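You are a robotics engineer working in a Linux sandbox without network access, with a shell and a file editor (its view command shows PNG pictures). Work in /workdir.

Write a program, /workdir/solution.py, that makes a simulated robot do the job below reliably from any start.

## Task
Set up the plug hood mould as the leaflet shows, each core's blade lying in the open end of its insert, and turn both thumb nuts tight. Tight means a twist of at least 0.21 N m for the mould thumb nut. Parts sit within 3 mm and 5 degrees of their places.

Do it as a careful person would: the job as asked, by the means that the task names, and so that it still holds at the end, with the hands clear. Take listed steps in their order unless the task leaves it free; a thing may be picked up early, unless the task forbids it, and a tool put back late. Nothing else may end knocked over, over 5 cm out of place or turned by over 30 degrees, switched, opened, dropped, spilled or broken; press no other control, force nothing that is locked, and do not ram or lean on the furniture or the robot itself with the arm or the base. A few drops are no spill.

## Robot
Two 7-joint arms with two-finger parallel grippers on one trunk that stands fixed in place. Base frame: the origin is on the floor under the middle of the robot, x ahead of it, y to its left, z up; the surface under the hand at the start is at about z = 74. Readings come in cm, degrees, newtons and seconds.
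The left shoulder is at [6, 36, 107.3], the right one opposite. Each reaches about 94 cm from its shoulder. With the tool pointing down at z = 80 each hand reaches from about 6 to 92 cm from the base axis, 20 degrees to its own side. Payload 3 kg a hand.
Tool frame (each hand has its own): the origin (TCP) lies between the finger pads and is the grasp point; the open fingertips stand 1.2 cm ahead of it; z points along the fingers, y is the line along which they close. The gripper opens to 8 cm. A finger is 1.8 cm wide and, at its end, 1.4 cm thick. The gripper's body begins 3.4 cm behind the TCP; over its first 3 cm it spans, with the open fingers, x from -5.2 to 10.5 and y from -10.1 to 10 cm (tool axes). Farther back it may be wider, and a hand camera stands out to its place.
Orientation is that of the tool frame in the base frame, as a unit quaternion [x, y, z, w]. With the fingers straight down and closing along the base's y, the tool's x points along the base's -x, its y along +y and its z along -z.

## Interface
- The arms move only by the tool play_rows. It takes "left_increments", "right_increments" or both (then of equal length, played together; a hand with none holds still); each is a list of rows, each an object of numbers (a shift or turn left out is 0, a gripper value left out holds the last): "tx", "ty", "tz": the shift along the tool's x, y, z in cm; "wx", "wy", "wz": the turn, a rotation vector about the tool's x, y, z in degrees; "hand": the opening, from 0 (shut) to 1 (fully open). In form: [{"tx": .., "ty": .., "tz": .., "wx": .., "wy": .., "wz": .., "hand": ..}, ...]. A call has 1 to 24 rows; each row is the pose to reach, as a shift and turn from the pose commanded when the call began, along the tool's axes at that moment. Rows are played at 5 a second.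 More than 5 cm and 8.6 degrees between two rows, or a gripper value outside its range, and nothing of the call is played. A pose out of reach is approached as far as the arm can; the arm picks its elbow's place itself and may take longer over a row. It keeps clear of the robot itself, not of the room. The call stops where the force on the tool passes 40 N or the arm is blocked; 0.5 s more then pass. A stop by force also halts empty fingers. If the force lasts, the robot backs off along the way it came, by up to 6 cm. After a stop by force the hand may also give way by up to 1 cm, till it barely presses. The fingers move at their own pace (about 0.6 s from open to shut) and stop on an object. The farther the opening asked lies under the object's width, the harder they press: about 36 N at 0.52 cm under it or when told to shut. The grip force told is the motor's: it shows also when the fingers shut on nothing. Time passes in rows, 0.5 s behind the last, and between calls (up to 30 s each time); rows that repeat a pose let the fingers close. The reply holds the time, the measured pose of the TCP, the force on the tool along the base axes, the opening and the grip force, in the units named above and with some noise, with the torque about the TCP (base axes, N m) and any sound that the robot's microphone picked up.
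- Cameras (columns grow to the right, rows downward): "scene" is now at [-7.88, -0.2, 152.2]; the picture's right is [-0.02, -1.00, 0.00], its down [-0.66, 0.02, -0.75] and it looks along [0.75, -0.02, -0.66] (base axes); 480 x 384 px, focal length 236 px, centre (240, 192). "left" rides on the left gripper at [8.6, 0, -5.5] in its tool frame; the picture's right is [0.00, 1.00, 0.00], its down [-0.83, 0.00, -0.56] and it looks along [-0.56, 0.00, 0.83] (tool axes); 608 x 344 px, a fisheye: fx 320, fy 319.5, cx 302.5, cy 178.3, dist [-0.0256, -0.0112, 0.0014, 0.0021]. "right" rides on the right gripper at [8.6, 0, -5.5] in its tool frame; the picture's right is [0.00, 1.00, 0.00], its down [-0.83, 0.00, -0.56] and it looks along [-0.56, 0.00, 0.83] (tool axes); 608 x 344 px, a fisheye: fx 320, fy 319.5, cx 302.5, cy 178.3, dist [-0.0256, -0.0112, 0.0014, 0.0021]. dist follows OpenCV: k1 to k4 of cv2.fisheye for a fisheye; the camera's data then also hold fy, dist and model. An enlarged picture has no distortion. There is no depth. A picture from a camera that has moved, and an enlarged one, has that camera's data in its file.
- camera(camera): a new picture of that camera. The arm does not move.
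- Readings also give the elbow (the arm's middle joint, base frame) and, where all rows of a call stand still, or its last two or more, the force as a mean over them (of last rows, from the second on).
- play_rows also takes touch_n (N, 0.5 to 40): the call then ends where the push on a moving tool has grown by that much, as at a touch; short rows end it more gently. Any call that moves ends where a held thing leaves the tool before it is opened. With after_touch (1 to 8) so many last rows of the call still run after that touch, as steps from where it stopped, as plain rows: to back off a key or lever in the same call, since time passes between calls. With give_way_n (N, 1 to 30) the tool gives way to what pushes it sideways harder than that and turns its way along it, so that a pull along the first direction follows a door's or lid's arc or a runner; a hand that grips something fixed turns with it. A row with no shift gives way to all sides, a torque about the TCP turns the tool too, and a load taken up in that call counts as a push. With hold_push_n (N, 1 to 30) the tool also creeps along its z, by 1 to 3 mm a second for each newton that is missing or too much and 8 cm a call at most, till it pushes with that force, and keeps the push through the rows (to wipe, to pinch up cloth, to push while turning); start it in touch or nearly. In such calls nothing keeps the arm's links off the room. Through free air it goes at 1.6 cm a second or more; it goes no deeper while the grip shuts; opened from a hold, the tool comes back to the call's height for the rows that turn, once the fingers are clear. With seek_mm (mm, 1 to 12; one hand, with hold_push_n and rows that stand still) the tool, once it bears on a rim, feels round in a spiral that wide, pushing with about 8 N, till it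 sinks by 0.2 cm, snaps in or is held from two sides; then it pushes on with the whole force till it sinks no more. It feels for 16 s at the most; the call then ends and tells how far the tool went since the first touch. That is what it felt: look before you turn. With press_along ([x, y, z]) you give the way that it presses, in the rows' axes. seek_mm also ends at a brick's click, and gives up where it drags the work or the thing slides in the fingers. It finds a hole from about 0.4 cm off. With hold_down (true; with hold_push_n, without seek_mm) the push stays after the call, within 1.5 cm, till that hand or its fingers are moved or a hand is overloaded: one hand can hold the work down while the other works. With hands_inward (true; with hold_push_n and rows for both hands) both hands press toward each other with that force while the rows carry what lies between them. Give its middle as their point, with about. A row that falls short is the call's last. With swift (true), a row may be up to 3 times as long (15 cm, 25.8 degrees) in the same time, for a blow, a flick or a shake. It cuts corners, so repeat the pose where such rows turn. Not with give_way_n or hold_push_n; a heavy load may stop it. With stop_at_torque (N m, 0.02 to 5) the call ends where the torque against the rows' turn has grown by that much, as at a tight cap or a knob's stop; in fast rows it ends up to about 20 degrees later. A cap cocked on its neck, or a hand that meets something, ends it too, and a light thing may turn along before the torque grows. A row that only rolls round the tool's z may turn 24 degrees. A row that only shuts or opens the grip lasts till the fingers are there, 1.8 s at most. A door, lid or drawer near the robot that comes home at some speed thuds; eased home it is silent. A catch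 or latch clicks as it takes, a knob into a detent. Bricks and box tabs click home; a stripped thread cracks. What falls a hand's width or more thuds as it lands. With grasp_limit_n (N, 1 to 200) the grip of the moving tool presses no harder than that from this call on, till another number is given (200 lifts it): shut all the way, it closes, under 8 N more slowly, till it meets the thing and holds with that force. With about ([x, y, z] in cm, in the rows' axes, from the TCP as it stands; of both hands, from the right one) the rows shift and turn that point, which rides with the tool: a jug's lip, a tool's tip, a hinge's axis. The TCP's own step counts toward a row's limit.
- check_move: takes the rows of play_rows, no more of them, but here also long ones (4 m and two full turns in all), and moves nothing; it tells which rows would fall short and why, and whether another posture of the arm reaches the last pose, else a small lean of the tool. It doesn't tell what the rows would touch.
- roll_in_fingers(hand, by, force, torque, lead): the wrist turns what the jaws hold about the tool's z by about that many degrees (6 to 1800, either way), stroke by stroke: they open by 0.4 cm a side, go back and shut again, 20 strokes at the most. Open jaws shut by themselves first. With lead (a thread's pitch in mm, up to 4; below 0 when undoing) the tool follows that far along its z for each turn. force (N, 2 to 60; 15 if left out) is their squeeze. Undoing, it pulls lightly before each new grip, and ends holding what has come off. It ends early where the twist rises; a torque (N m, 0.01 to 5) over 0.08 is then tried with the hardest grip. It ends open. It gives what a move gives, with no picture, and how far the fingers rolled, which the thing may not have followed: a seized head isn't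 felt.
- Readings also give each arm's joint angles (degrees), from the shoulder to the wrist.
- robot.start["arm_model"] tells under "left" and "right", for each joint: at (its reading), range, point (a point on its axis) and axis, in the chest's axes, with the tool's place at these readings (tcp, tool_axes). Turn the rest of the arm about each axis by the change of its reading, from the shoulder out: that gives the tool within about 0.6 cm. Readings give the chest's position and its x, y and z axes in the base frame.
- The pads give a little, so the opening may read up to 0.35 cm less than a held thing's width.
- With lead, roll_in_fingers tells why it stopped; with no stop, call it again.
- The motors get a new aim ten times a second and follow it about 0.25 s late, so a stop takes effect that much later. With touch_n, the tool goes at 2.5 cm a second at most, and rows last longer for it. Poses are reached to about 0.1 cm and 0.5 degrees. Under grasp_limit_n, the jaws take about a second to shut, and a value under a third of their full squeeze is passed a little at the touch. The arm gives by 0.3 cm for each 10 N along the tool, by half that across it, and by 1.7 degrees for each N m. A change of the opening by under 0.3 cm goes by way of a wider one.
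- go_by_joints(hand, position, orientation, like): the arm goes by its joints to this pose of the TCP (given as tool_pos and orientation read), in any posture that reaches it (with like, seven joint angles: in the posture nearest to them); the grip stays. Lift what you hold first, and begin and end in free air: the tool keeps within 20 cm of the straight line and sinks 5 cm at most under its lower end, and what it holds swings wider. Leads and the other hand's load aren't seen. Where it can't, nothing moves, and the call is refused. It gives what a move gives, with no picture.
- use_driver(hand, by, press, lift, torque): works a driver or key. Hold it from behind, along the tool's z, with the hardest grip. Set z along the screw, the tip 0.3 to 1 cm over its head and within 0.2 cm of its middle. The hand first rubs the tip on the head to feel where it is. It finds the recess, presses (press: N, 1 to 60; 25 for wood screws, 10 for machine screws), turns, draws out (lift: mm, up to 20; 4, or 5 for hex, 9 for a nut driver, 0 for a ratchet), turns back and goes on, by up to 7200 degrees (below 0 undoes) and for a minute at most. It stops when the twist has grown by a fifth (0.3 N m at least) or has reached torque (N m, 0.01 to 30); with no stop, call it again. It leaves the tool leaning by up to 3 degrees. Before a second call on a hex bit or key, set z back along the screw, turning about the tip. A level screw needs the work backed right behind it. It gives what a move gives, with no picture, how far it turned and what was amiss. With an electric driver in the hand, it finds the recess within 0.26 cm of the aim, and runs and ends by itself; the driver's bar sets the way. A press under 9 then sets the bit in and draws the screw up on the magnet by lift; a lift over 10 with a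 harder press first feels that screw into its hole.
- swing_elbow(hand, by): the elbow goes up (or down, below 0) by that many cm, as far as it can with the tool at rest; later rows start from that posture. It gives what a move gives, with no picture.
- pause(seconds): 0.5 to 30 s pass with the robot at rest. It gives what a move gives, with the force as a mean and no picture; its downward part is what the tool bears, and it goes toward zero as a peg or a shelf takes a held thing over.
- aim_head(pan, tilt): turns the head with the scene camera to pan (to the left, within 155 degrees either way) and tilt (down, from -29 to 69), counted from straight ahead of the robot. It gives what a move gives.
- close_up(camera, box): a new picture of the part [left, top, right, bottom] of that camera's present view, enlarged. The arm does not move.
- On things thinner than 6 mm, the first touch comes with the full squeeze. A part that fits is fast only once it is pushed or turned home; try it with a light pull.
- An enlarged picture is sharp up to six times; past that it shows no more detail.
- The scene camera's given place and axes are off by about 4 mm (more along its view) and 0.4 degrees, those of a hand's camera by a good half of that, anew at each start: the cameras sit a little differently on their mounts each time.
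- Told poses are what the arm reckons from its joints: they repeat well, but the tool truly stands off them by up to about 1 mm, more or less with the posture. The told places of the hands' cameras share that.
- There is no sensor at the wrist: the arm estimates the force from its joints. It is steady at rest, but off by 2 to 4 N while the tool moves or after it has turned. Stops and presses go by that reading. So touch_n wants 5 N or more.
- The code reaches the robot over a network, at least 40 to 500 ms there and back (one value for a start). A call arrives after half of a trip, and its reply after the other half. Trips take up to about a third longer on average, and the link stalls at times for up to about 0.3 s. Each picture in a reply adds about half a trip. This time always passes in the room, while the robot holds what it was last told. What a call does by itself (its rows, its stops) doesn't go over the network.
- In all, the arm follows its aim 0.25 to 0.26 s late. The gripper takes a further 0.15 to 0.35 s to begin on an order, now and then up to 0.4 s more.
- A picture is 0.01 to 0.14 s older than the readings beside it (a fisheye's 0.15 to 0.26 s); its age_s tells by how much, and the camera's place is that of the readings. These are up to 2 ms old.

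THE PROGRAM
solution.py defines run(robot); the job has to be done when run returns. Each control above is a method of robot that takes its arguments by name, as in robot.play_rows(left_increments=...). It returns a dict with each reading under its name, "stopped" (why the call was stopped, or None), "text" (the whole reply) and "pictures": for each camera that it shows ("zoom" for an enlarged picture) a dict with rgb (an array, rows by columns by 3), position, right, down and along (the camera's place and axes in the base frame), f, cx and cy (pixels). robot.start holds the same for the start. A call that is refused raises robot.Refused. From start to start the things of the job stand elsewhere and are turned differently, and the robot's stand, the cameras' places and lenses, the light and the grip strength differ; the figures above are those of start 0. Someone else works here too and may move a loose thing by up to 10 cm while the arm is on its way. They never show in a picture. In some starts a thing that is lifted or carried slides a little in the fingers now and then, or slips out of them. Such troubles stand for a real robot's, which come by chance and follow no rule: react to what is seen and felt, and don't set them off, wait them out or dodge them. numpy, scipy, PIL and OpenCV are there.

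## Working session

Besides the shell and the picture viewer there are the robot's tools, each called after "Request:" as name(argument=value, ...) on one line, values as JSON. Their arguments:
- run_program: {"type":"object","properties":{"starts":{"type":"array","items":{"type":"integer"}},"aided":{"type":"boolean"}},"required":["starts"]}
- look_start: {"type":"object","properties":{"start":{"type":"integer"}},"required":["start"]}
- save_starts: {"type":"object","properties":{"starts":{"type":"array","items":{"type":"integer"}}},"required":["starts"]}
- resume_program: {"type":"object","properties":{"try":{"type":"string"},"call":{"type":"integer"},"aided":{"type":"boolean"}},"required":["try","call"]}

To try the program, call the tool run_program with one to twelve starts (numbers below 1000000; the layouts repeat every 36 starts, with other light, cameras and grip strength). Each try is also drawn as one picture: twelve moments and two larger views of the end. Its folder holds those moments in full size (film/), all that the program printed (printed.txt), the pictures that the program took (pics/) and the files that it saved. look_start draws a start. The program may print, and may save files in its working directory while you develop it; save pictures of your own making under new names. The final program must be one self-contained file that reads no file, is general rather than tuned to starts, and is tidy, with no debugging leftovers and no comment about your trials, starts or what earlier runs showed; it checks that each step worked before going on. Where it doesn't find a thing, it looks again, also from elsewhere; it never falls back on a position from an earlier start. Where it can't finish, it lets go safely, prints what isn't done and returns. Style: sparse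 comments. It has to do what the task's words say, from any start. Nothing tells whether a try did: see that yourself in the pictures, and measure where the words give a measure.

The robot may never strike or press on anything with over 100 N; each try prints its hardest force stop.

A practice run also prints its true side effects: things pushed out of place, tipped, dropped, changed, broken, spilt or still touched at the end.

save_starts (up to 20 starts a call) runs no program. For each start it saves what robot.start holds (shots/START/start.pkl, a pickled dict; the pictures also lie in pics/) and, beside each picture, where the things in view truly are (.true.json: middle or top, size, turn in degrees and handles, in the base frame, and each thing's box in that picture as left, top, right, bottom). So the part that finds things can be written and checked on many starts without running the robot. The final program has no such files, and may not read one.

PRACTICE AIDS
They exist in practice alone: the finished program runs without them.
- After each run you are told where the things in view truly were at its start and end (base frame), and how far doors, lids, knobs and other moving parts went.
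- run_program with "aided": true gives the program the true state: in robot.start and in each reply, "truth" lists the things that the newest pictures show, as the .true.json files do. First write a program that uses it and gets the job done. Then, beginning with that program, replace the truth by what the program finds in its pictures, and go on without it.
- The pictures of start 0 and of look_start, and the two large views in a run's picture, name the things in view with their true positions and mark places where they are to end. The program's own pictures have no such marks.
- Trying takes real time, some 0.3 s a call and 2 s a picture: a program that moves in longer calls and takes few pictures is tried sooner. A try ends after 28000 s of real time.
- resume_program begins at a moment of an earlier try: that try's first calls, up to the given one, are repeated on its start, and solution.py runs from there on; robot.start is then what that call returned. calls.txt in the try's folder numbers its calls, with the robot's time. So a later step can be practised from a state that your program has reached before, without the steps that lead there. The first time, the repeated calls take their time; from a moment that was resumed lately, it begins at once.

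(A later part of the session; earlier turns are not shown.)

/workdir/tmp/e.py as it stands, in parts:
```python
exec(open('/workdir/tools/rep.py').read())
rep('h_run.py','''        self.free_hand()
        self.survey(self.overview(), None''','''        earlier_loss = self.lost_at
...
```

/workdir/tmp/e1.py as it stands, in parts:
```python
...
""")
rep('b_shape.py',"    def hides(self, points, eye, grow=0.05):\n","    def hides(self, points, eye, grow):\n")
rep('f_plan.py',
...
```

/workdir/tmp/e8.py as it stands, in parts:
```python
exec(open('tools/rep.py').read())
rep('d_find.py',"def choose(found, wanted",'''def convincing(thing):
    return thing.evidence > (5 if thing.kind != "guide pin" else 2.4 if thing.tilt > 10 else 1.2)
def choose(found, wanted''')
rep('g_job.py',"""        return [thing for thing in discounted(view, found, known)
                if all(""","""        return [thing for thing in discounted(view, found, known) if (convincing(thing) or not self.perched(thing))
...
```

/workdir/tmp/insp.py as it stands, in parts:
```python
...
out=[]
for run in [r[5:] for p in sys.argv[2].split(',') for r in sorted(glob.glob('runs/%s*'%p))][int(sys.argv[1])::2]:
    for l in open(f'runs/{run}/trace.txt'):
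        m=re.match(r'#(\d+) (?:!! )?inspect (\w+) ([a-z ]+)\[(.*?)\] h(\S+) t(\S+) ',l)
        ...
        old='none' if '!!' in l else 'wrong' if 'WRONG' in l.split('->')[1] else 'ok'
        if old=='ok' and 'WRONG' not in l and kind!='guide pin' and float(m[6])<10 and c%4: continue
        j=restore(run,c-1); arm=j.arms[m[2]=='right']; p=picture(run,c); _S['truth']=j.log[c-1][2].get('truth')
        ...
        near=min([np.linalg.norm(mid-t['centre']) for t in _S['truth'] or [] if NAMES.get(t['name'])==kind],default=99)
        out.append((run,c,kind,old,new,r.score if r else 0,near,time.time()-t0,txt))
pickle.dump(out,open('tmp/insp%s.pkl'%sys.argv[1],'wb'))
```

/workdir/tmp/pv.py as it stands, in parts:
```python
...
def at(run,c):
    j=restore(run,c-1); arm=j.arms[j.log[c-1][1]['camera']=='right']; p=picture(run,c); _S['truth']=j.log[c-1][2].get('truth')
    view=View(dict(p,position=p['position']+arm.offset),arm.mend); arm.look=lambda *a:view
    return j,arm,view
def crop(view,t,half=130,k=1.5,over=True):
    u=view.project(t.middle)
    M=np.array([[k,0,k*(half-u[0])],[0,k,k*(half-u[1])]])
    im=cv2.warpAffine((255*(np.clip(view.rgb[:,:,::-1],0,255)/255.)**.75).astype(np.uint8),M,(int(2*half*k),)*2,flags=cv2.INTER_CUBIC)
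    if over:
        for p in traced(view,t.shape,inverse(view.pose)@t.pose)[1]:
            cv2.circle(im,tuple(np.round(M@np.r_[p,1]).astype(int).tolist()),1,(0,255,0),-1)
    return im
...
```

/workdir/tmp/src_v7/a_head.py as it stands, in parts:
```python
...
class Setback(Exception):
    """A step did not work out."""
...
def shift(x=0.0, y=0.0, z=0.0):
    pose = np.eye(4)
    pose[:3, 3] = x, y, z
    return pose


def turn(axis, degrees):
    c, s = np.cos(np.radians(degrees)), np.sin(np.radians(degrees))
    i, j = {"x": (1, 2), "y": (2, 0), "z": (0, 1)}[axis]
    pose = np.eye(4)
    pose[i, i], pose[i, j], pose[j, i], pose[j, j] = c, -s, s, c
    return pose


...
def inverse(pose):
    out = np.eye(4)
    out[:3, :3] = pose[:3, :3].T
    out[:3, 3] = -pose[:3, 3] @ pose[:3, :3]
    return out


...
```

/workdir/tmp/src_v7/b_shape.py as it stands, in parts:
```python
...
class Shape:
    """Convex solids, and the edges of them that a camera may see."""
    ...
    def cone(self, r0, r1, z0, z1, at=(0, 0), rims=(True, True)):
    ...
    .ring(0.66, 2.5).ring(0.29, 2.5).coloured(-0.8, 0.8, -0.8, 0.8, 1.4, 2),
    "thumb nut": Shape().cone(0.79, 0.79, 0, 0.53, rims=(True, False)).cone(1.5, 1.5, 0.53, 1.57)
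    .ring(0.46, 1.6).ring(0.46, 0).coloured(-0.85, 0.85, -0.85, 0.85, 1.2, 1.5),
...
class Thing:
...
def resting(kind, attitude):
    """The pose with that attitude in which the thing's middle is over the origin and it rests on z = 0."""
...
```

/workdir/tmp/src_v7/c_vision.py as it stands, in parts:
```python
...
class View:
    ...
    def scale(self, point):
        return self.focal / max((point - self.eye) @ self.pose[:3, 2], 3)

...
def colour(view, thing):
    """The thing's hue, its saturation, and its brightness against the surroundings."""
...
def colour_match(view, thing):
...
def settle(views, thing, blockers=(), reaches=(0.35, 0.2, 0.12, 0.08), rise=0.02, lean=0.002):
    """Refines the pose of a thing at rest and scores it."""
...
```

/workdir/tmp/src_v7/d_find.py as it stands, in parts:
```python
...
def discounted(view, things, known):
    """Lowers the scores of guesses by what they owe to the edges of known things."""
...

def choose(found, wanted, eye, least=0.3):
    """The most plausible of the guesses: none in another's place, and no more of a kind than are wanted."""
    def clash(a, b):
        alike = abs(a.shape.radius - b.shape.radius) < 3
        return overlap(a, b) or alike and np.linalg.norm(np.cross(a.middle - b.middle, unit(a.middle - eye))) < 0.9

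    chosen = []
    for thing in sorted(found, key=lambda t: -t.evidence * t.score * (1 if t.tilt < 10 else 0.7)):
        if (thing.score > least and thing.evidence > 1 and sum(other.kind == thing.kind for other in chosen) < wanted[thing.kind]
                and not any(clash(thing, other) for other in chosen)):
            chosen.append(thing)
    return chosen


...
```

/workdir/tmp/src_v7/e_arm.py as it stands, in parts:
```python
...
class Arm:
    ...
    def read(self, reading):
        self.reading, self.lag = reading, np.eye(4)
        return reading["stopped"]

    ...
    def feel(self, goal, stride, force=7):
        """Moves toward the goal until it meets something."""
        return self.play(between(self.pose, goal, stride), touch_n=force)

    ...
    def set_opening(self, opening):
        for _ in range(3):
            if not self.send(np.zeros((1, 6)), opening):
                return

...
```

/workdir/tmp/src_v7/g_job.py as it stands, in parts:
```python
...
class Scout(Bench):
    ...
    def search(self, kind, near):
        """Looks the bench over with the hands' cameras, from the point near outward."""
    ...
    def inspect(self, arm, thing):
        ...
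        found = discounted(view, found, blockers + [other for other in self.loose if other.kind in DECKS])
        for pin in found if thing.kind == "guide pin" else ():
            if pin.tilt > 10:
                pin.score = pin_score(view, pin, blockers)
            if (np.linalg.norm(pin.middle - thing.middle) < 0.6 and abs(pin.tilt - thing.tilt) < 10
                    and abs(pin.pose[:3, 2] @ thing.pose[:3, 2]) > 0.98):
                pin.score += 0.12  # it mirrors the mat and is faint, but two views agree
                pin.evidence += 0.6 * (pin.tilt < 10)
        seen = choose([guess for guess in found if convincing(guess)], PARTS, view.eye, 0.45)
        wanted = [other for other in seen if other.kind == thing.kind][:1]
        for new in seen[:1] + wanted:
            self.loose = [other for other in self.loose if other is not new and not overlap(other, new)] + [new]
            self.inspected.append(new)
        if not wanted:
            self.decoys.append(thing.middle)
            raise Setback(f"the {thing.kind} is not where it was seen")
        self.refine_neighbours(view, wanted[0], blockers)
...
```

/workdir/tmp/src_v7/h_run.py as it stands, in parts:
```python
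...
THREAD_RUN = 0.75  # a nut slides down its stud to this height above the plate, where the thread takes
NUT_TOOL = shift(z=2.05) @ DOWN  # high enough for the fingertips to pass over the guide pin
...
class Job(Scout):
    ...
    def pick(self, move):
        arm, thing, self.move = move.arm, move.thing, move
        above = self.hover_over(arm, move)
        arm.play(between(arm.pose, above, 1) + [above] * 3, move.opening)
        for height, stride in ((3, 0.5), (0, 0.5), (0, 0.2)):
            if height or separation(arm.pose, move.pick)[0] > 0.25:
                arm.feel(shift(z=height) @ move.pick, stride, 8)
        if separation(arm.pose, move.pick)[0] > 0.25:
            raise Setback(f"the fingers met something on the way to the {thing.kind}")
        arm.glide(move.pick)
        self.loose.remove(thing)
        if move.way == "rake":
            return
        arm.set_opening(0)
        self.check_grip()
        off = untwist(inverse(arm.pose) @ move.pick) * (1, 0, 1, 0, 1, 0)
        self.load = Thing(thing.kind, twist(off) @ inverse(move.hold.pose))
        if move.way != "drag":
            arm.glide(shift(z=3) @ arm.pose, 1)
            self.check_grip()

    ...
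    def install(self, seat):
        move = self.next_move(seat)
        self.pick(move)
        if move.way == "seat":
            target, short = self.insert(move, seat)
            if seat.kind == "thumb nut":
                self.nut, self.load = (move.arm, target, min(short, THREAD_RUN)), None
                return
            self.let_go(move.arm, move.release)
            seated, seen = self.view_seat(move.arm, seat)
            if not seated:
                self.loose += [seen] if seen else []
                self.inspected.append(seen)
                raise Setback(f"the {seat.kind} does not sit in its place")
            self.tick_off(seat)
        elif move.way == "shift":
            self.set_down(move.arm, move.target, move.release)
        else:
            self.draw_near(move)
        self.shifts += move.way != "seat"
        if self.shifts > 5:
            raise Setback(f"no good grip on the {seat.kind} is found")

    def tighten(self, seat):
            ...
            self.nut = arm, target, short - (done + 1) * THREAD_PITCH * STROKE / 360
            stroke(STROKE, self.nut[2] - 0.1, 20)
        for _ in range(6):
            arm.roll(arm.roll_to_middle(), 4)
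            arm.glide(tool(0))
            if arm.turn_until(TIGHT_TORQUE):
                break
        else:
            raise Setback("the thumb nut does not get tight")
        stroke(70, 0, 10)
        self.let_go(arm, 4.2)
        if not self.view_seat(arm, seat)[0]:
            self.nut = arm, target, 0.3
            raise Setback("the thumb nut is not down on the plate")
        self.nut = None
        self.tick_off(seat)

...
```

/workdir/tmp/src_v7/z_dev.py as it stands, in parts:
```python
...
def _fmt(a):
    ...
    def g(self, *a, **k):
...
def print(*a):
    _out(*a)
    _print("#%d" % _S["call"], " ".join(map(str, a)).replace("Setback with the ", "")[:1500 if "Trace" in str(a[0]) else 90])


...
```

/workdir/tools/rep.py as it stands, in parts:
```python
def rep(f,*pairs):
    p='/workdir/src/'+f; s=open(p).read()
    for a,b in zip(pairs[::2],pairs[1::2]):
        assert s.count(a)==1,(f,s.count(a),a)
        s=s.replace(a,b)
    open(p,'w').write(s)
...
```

View /workdir/tmp/m.png

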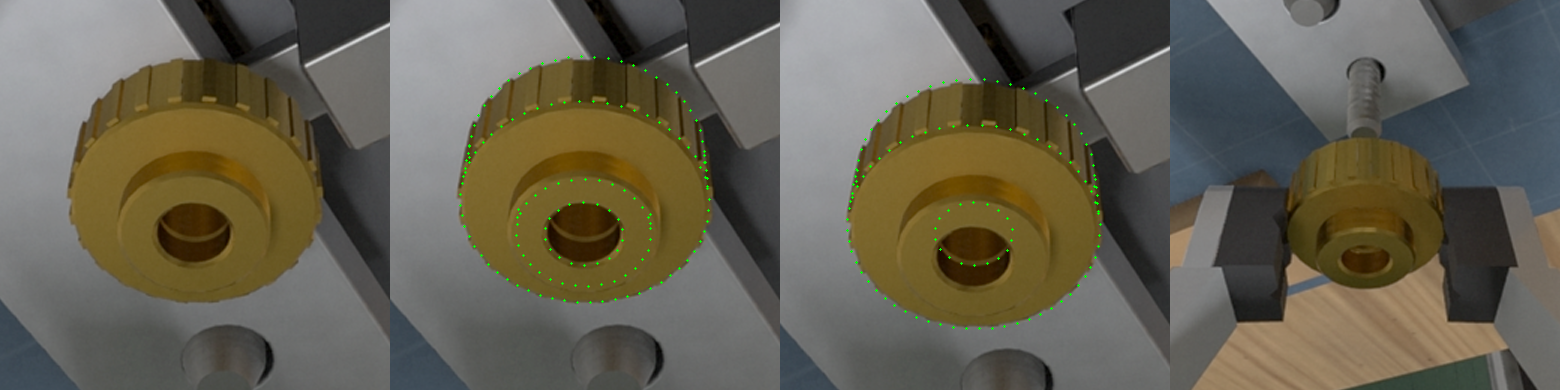

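```bash
cd /workdir && grep -h -E "^#[0-9]+ inspect .* -> (thumb nut|sprue bush).* T(1[0-9][0-9]|[2-9][0-9])\}" runs/019_*/trace.txt runs/02[0-9]_*/trace.txt -H | sed -E 's/runs\///; s/\/trace.txt//; s/inspect .* ->//' | cut -c1-150; python3 - <<'E'
exec(open('/workdir/tools/rep.py').read())
rep('b_shape.py','Shape().cone(0.79, 0.79, 0, 0.53, rims=(True, False)).cone(1.5','Shape().cone(0.79, 0.79, 0, 0.53).cone(1.5')
s=open('/workdir/tmp/insp.py').read()
s=s.replace("out=[]\n","out=[]\n_ch=choose\ndef choose(found,*a):\n    global F; F=found\n    return _ch(found,*a)\n")
s=s.replace("and c%4: continue","and c%3: continue")
s=s.replace("        out.append((run,c,kind,old,new","""        G=[g for g in F if g.kind==kind and r and np.linalg.norm(g.middle-r.middle)<1.5]
        T=re.search(r' T(\\d+)',txt)
        if T: out.append((run,c,kind,int(T[1]),*[max([g.score*g.evidence for g in G if (g.tilt<10)==u],default=.01) for u in(True,False)]))
        if 0: out.append((run,c,kind,old,new""").replace("tmp/insp%s","tmp/prior%s")
open('/workdir/tmp/prior.py','w').write(s)
E
export OMP_NUM_THREADS=1; (python3 tmp/prior.py 0 019,020,021,022,023,024,025,026 & python3 tmp/prior.py 1 019,020,021,022,023,024,025,026; wait); python3 - <<'E'
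import pickle,numpy as np
O=sum((pickle.load(open('/workdir/tmp/prior%d.pkl'%i,'rb')) for i in(0,1)),[])
for k in sorted({o[2] for o in O}):
    up=sorted(o[5]/o[4] for o in O if o[2]==k and o[3]<10); dn=sorted(o[5]/o[4] for o in O if o[2]==k and o[3]>=10)
    print(k,len(up),'upright: other/up',np.round(up[-5:],2),len(dn),'fallen:',np.round(dn[:4],2))
E
```

```text
021_start130:#296  thumb nut[ 77.91 -22.5   74.85] h180 t180 s0.66 e9.5 {0.01 0.00 0.05 h0 T180} (0.2s) 
021_start130:#299  thumb nut[ 77.9  -22.47  74.84] h-180 t180 s0.68 e10.1 {-0.00 0.03 0.04 h0 T180} (0.2s) 
021_start130:#314  thumb nut[ 45.12 -13.68  75.57] h135 t90 s0.61 e7.1 {0.02 0.02 0.07 h0 T90} (0.2s) 
021_start130:#316  thumb nut[ 44.72 -13.27  75.56] h134 t90 s0.67 e6.6 {-0.38 0.43 0.06 h0 T90} (0.2s) 
021_start130:#318  thumb nut[ 45.14 -13.71  75.6 ] h134 t90 s0.59 e8.1 {0.04 -0.01 0.10 h0 T90} (0.2s) 
022_start114:#331  sprue bush[ 74.07 -37.89  75.41] h-90 t90 s0.68 e7.9 {-0.03 0.01 0.01 h0 T90} (0.4s) 
022_start114:#351  sprue bush[ 44.88 -17.14  75.45] h-165 t90 s0.82 e8.4 {-0.22 0.06 0.05 h0 T90} (0.2s) 
023_start186:#325  sprue bush[ 74.21 -37.86  75.35] h-91 t90 s0.68 e7.8 {0.11 0.04 -0.05 h0 T90} (0.3s) 
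023_start186:#346  sprue bush[ 45.09 -16.98  75.41] h14 t90 s0.80 e8.0 {0.09 0.02 0.01 h0 T90} (0.2s) 
026_start222:#294  sprue bush[ 74.16 -37.78  75.31] h-91 t90 s0.63 e7.0 {0.06 0.12 -0.09 h0 T90} (0.3s) 
026_start222:#315  sprue bush[ 45.09 -16.94  75.36] h-166 t90 s0.80 e8.3 {0.09 0.06 -0.04 h0 T90} (0.2s) 
026_start223:#355  thumb nut[62.79 -1.18 79.48] h0 t2 s0.52 e5.1 {WRONG -0.01 -0.18 -0.32 h0 T180} (0.9s) 
brass insert 44 upright: other/up [0.79 0.8  0.8  0.82 0.83] 7 fallen: [1.78 2.05 3.08 4.48]
copper insert 54 upright: other/up [0.75 0.76 0.77 0.8  0.86] 6 fallen: [559.83 626.28 673.29 684.81]
guide pin 229 upright: other/up [0.4  0.4  0.4  0.42 0.49] 17 fallen: [  6.73 243.85 262.11 263.11]
slim core 69 upright: other/up [0.83 0.83 0.85 0.85 0.87] 11 fallen: [  1.77 576.32 694.37 832.84]
sprue bush 40 upright: other/up [0.   0.   0.   0.   0.42] 6 fallen: [444.28 529.75 543.6  645.42]
thumb nut 123 upright: other/up [0.5  0.54 0.56 0.58 0.58] 6 fallen: [  1.58   2.08   2.11 331.78]
top plate 36 upright: other/up [0.8  0.81 0.81 0.82 0.88] 0 fallen: []
wide core 75 upright: other/up [  0.75   0.76   0.77   0.81 313.55] 27 fallen: [1.17 2.72 2.74 2.75]
```

```bash
cd /workdir && python3 - <<'E'
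exec(open('tools/rep.py').read())
rep('d_find.py',
"def choose(found, wanted, eye, least=0.3):","def choose(found, wanted, eye, least=0.3, odds_of_fallen=0.7):",
"(1 if t.tilt < 10 else 0.7)","(1 if t.tilt < 10 else odds_of_fallen)")
rep('g_job.py',"PARTS, view.eye, 0.45)","PARTS, view.eye, 0.45, 1)")
rep('h_run.py',
"""            if seat.kind == "thumb nut":
                self.nut,""",
"""            if seat.kind == "thumb nut":
                if short < THREAD_RUN / 2:
                    raise Setback("the thumb nut meets no thread")
                self.nut,""",
"""        else:
            raise Setback("the thumb nut does not get tight")
""",
"""        else:
            arm.set_opening(0)
            if not arm.feel(shift(z=3) @ arm.pose, 0.3):
                self.nut, self.load = None, Thing(seat.kind, inverse(NUT_TOOL))
            raise Setback("the thumb nut does not get tight")
""")
E
python3 tools/hist.py 026_start216 "wide core" 130 230 | cut -c1-200; grep -h -E "passed its limit" runs/026_start{213,216,219,222}/trace.txt | cut -c1-120
```

```text
  T130 [67.1, -6.3, 79.1] y-90 t1
  T130 [86.9, -12.5, 75.6] y-19 t0
  T133 [67.1, -6.3, 78.2] y-90 t1
  T134 [67.2, -6.4, 77.0] y-90 t1
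#137 plan wid[ 86.6 -12.4 75.5] h71 t0 s0.5 e8.0 wid@5.4 -> Move(right c3.3 w1.6 hc0.0 open3.8/2.8 pick y71 l22 end y-0 l23 SEAT sl0 at[0. 0. 2.6]) (2.6s)
#142 !! inspect right wid[ 86.6 -12.4 75.5] h71 t0 s0.5 e8.0 SETBACK: the wid is not where it was seen
SB wid: the wid is not where it was seen
#152 found wid[ 86.6 -12.4 75.5] h71 t0 s0.4 e4.7]
#174 search wid [66.5 2.5 81.0] -> True (14.9s)
#174 plan wid[ 86.8 -12.4 75.5] h70 t0 s0.4 e5.2 wid@5.4 -> Move(right c3.2 w1.6 hc0.0 open3.8/2.8 pick y70 l23 end y-0 l23 SEAT sl0 at[0. 0. 2.6]) (2.8s)
#177 !! inspect right wid[ 86.8 -12.4 75.5] h70 t0 s0.4 e5.2 SETBACK: the wid is not where it was seen
SB wid: the wid is not where it was seen
#187 found wid[74.2 7.7 75.5] h-85 t180 s0.4 e3.1X]
#187 plan wid[74.2 7.7 75.5] h-85 t180 s0.4 e3.1X wid@5.4 -> None (37.5s)
SB wid: no wid is within reach
#193 found wid[97.9 37.6 75.5] h-160 t0 s0.4 e5.7X]
#216 search wid [66.5 2.5 81.0] -> True (14.4s)
#216 plan wid[ 87.8 -14.7 75.5] h-19 t180 s0.4 e3.8X wid@5.4 -> Move(right c4.6 w1.6 hc0.3 open3.8/2.8 pick y161 l15 end y161 l15 SHIFT sl0 at[0. 0. 1.8]) (3.9s)
#220 inspect right wid[ 87.8 -14.7 75.5] h-19 t180 s0.4 e3.8X -> wid[ 86.8 -12.4 75.5] h70 t0 s0.7 e11.8 (0.6s)
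#220 plan wid[ 86.8 -12.4 75.5] h70 t0 s0.7 e11.8 wid@5.4 -> Move(right c3.1 w1.6 hc0.9 open3.8/2.8 pick y160 l22 end y90 l22 SEAT sl0 at[0. 0. 3.5]) (2.6s)
  T226 [86.9, -12.5, 78.6] y-19 t0
  T227 [67.2, 4.5, 78.8] y-90 t2
  T229 [67.3, 4.5, 78.2] y-90 t1
   .80 play l n1  t162 [69.32, -7.77, 77.63] F [-0.5, -1.0, -0.7] w 5.19 0.0 q [23, 66, 20, 60, -22, 57, -47] stopped in
   .118 play l n1  t270 [69.31, 0.94, 77.8] F [-0.5, 0.1, 1.7] w 4.58 0.0 q [16, 58, 20, 74, -28, 56, -45] stopped in ro
   .43 play l n1  t104 [69.36, -6.22, 77.64] F [-0.7, -1.6, 0.8] w 5.18 0.1 q [23, 63, 16, 65, -18, 55, -48] stopped in 
   .87 play l n1  t212 [64.28, -5.56, 77.63] F [-0.9, 0.7, -0.2] w 5.19 0.4 q [31, 53, 6, 83, -7, 45, -50] stopped in ro
```

```bash
cd /workdir && grep -E "^#(142|177) look" runs/026_start216/trace.txt | cut -c1-330; cat > tmp/t1.py <<'E'
__name__='x'
exec(open('tmp/pv.py').read())
ims=[]
for c in (142,174,177):
    j,arm,view=at('026_start216',c); known=j.standing+arm.jaws
    a=settle([view],Thing('wide core',shift(86.9,-12.5,j.level)@resting('wide core',turn('z',71))),known,rise=.05)
    print(_fmt(a),np.round(colour(view,a),2),colour_match(view,a),view.scale(a.middle),_fmt(discounted(view,[a],known+j.loose[:1])))
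    ims+=[crop(view,a,90,2.2,over=False)]+[crop(view,a,90,2.2)]*(c==142)
cv2.imwrite('tmp/m.png',np.hstack(ims))
E
OMP_NUM_THREADS=1 python3 tmp/t1.py
```

```text
#142 look [] v142_030_look.jpg
#177 look [] v177_038_look.jpg
wide core[ 86.82 -12.53  75.56] h71 t0 s0.49 e4.7 {-0.08 -0.03 -0.04 h-0 T0} [250.99   0.04   0.4 ] 0.9379585564136506 37.47254276830511 [wide core[ 86.82 -12.53  75.56] h71 t0 s0.49 e4.7 {-0.08 -0.03 -0.04 h-0 T0}]
wide core[ 86.86 -12.48  75.52] h70 t0 s0.55 e8.7 {-0.04 0.02 -0.08 h-1 T0} [196.63   0.22   0.66] 1.0 13.546388987589568 [wide core[ 86.86 -12.48  75.52] h70 t0 s0.55 e8.7 {-0.04 0.02 -0.08 h-1 T0}]
wide core[ 86.86 -12.54  75.55] h70 t0 s0.50 e4.8 {-0.04 -0.04 -0.05 h-1 T0} [158.49   0.05   0.36] 0.9181843817234039 37.374774059556884 [wide core[ 86.86 -12.54  75.55] h70 t0 s0.50 e4.8 {-0.04 -0.04 -0.05 h-1 T0}]
```

View /workdir/tmp/m.png

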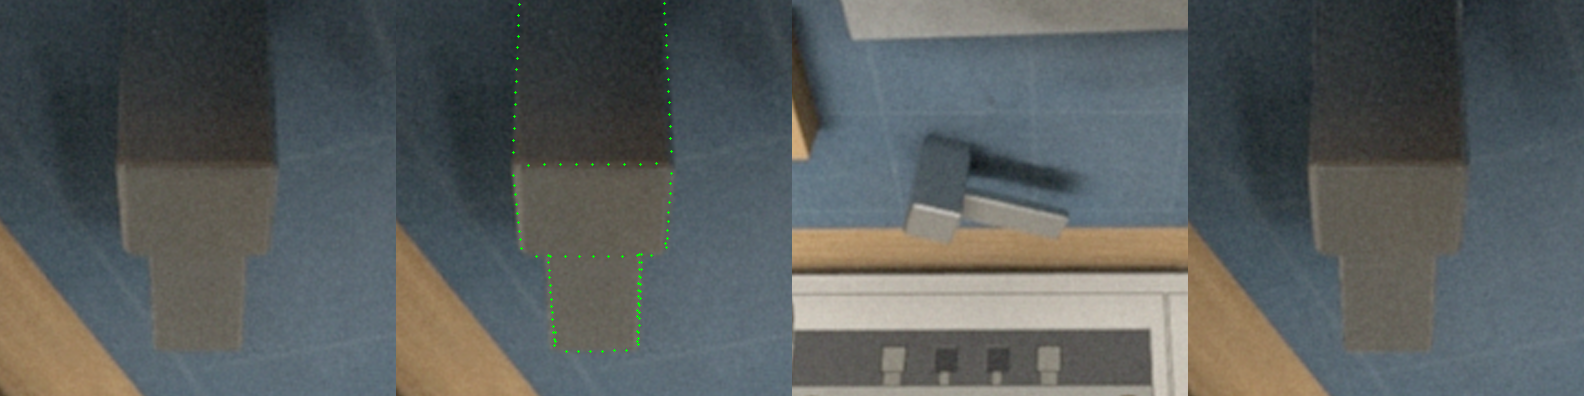

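```bash
cd /workdir; wc -l src/*.py; cat tools/build.sh
```

```text
    90 src/a_head.py
   225 src/b_shape.py
   252 src/c_vision.py
   148 src/d_find.py
   217 src/e_arm.py
   359 src/f_plan.py
   289 src/g_job.py
   278 src/h_run.py
   162 src/z_dev.py
  2020 total
#!/bin/bash
# build.sh            -> clean solution.py (note(...) statements stripped)
# build.sh dev [state.pkl]  -> with logging; optional saved state to resume from
cd /workdir && python3 - "$@" <<'P'
import sys,glob,ast,re
src=''.join(open(f).read() for f in sorted(glob.glob('src/[a-y]_*.py')))
if len(sys.argv)>1:
    st=sys.argv[2] if len(sys.argv)>2 else None
    if st:
        import pickle,os,numpy as np
        D=pickle.load(open(st,'rb')); S=pickle.load(open(os.path.dirname(st)+'/log.pkl','rb'))[0]; S.pop('truth',None)
        for q in S['pictures'].values(): q['rgb']=np.zeros(q['rgb'].shape[:2]+(0,),np.uint8)
        D['start']=S
    src+='RESUME=%r\nRESUME_CALL=%d\n'%(pickle.dumps(D) if st else None,int(re.findall(r'state_(\d+)',st)[0]) if st else 0)+open('src/z_dev.py').read()
else:
    drop=set()
    for n in ast.walk(ast.parse(src)):
        if isinstance(n,ast.Expr) and isinstance(n.value,ast.Call) and getattr(n.value.func,'id','')=='note': drop|=set(range(n.lineno,n.end_lineno+1))
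    src='\n'.join(l for i,l in enumerate(src.split('\n'),1) if i not in drop).rstrip()+'\n'
compile(src,'solution.py','exec'); open('solution.py','w').write(src); print(len(src.split('\n')),'lines')
P
```

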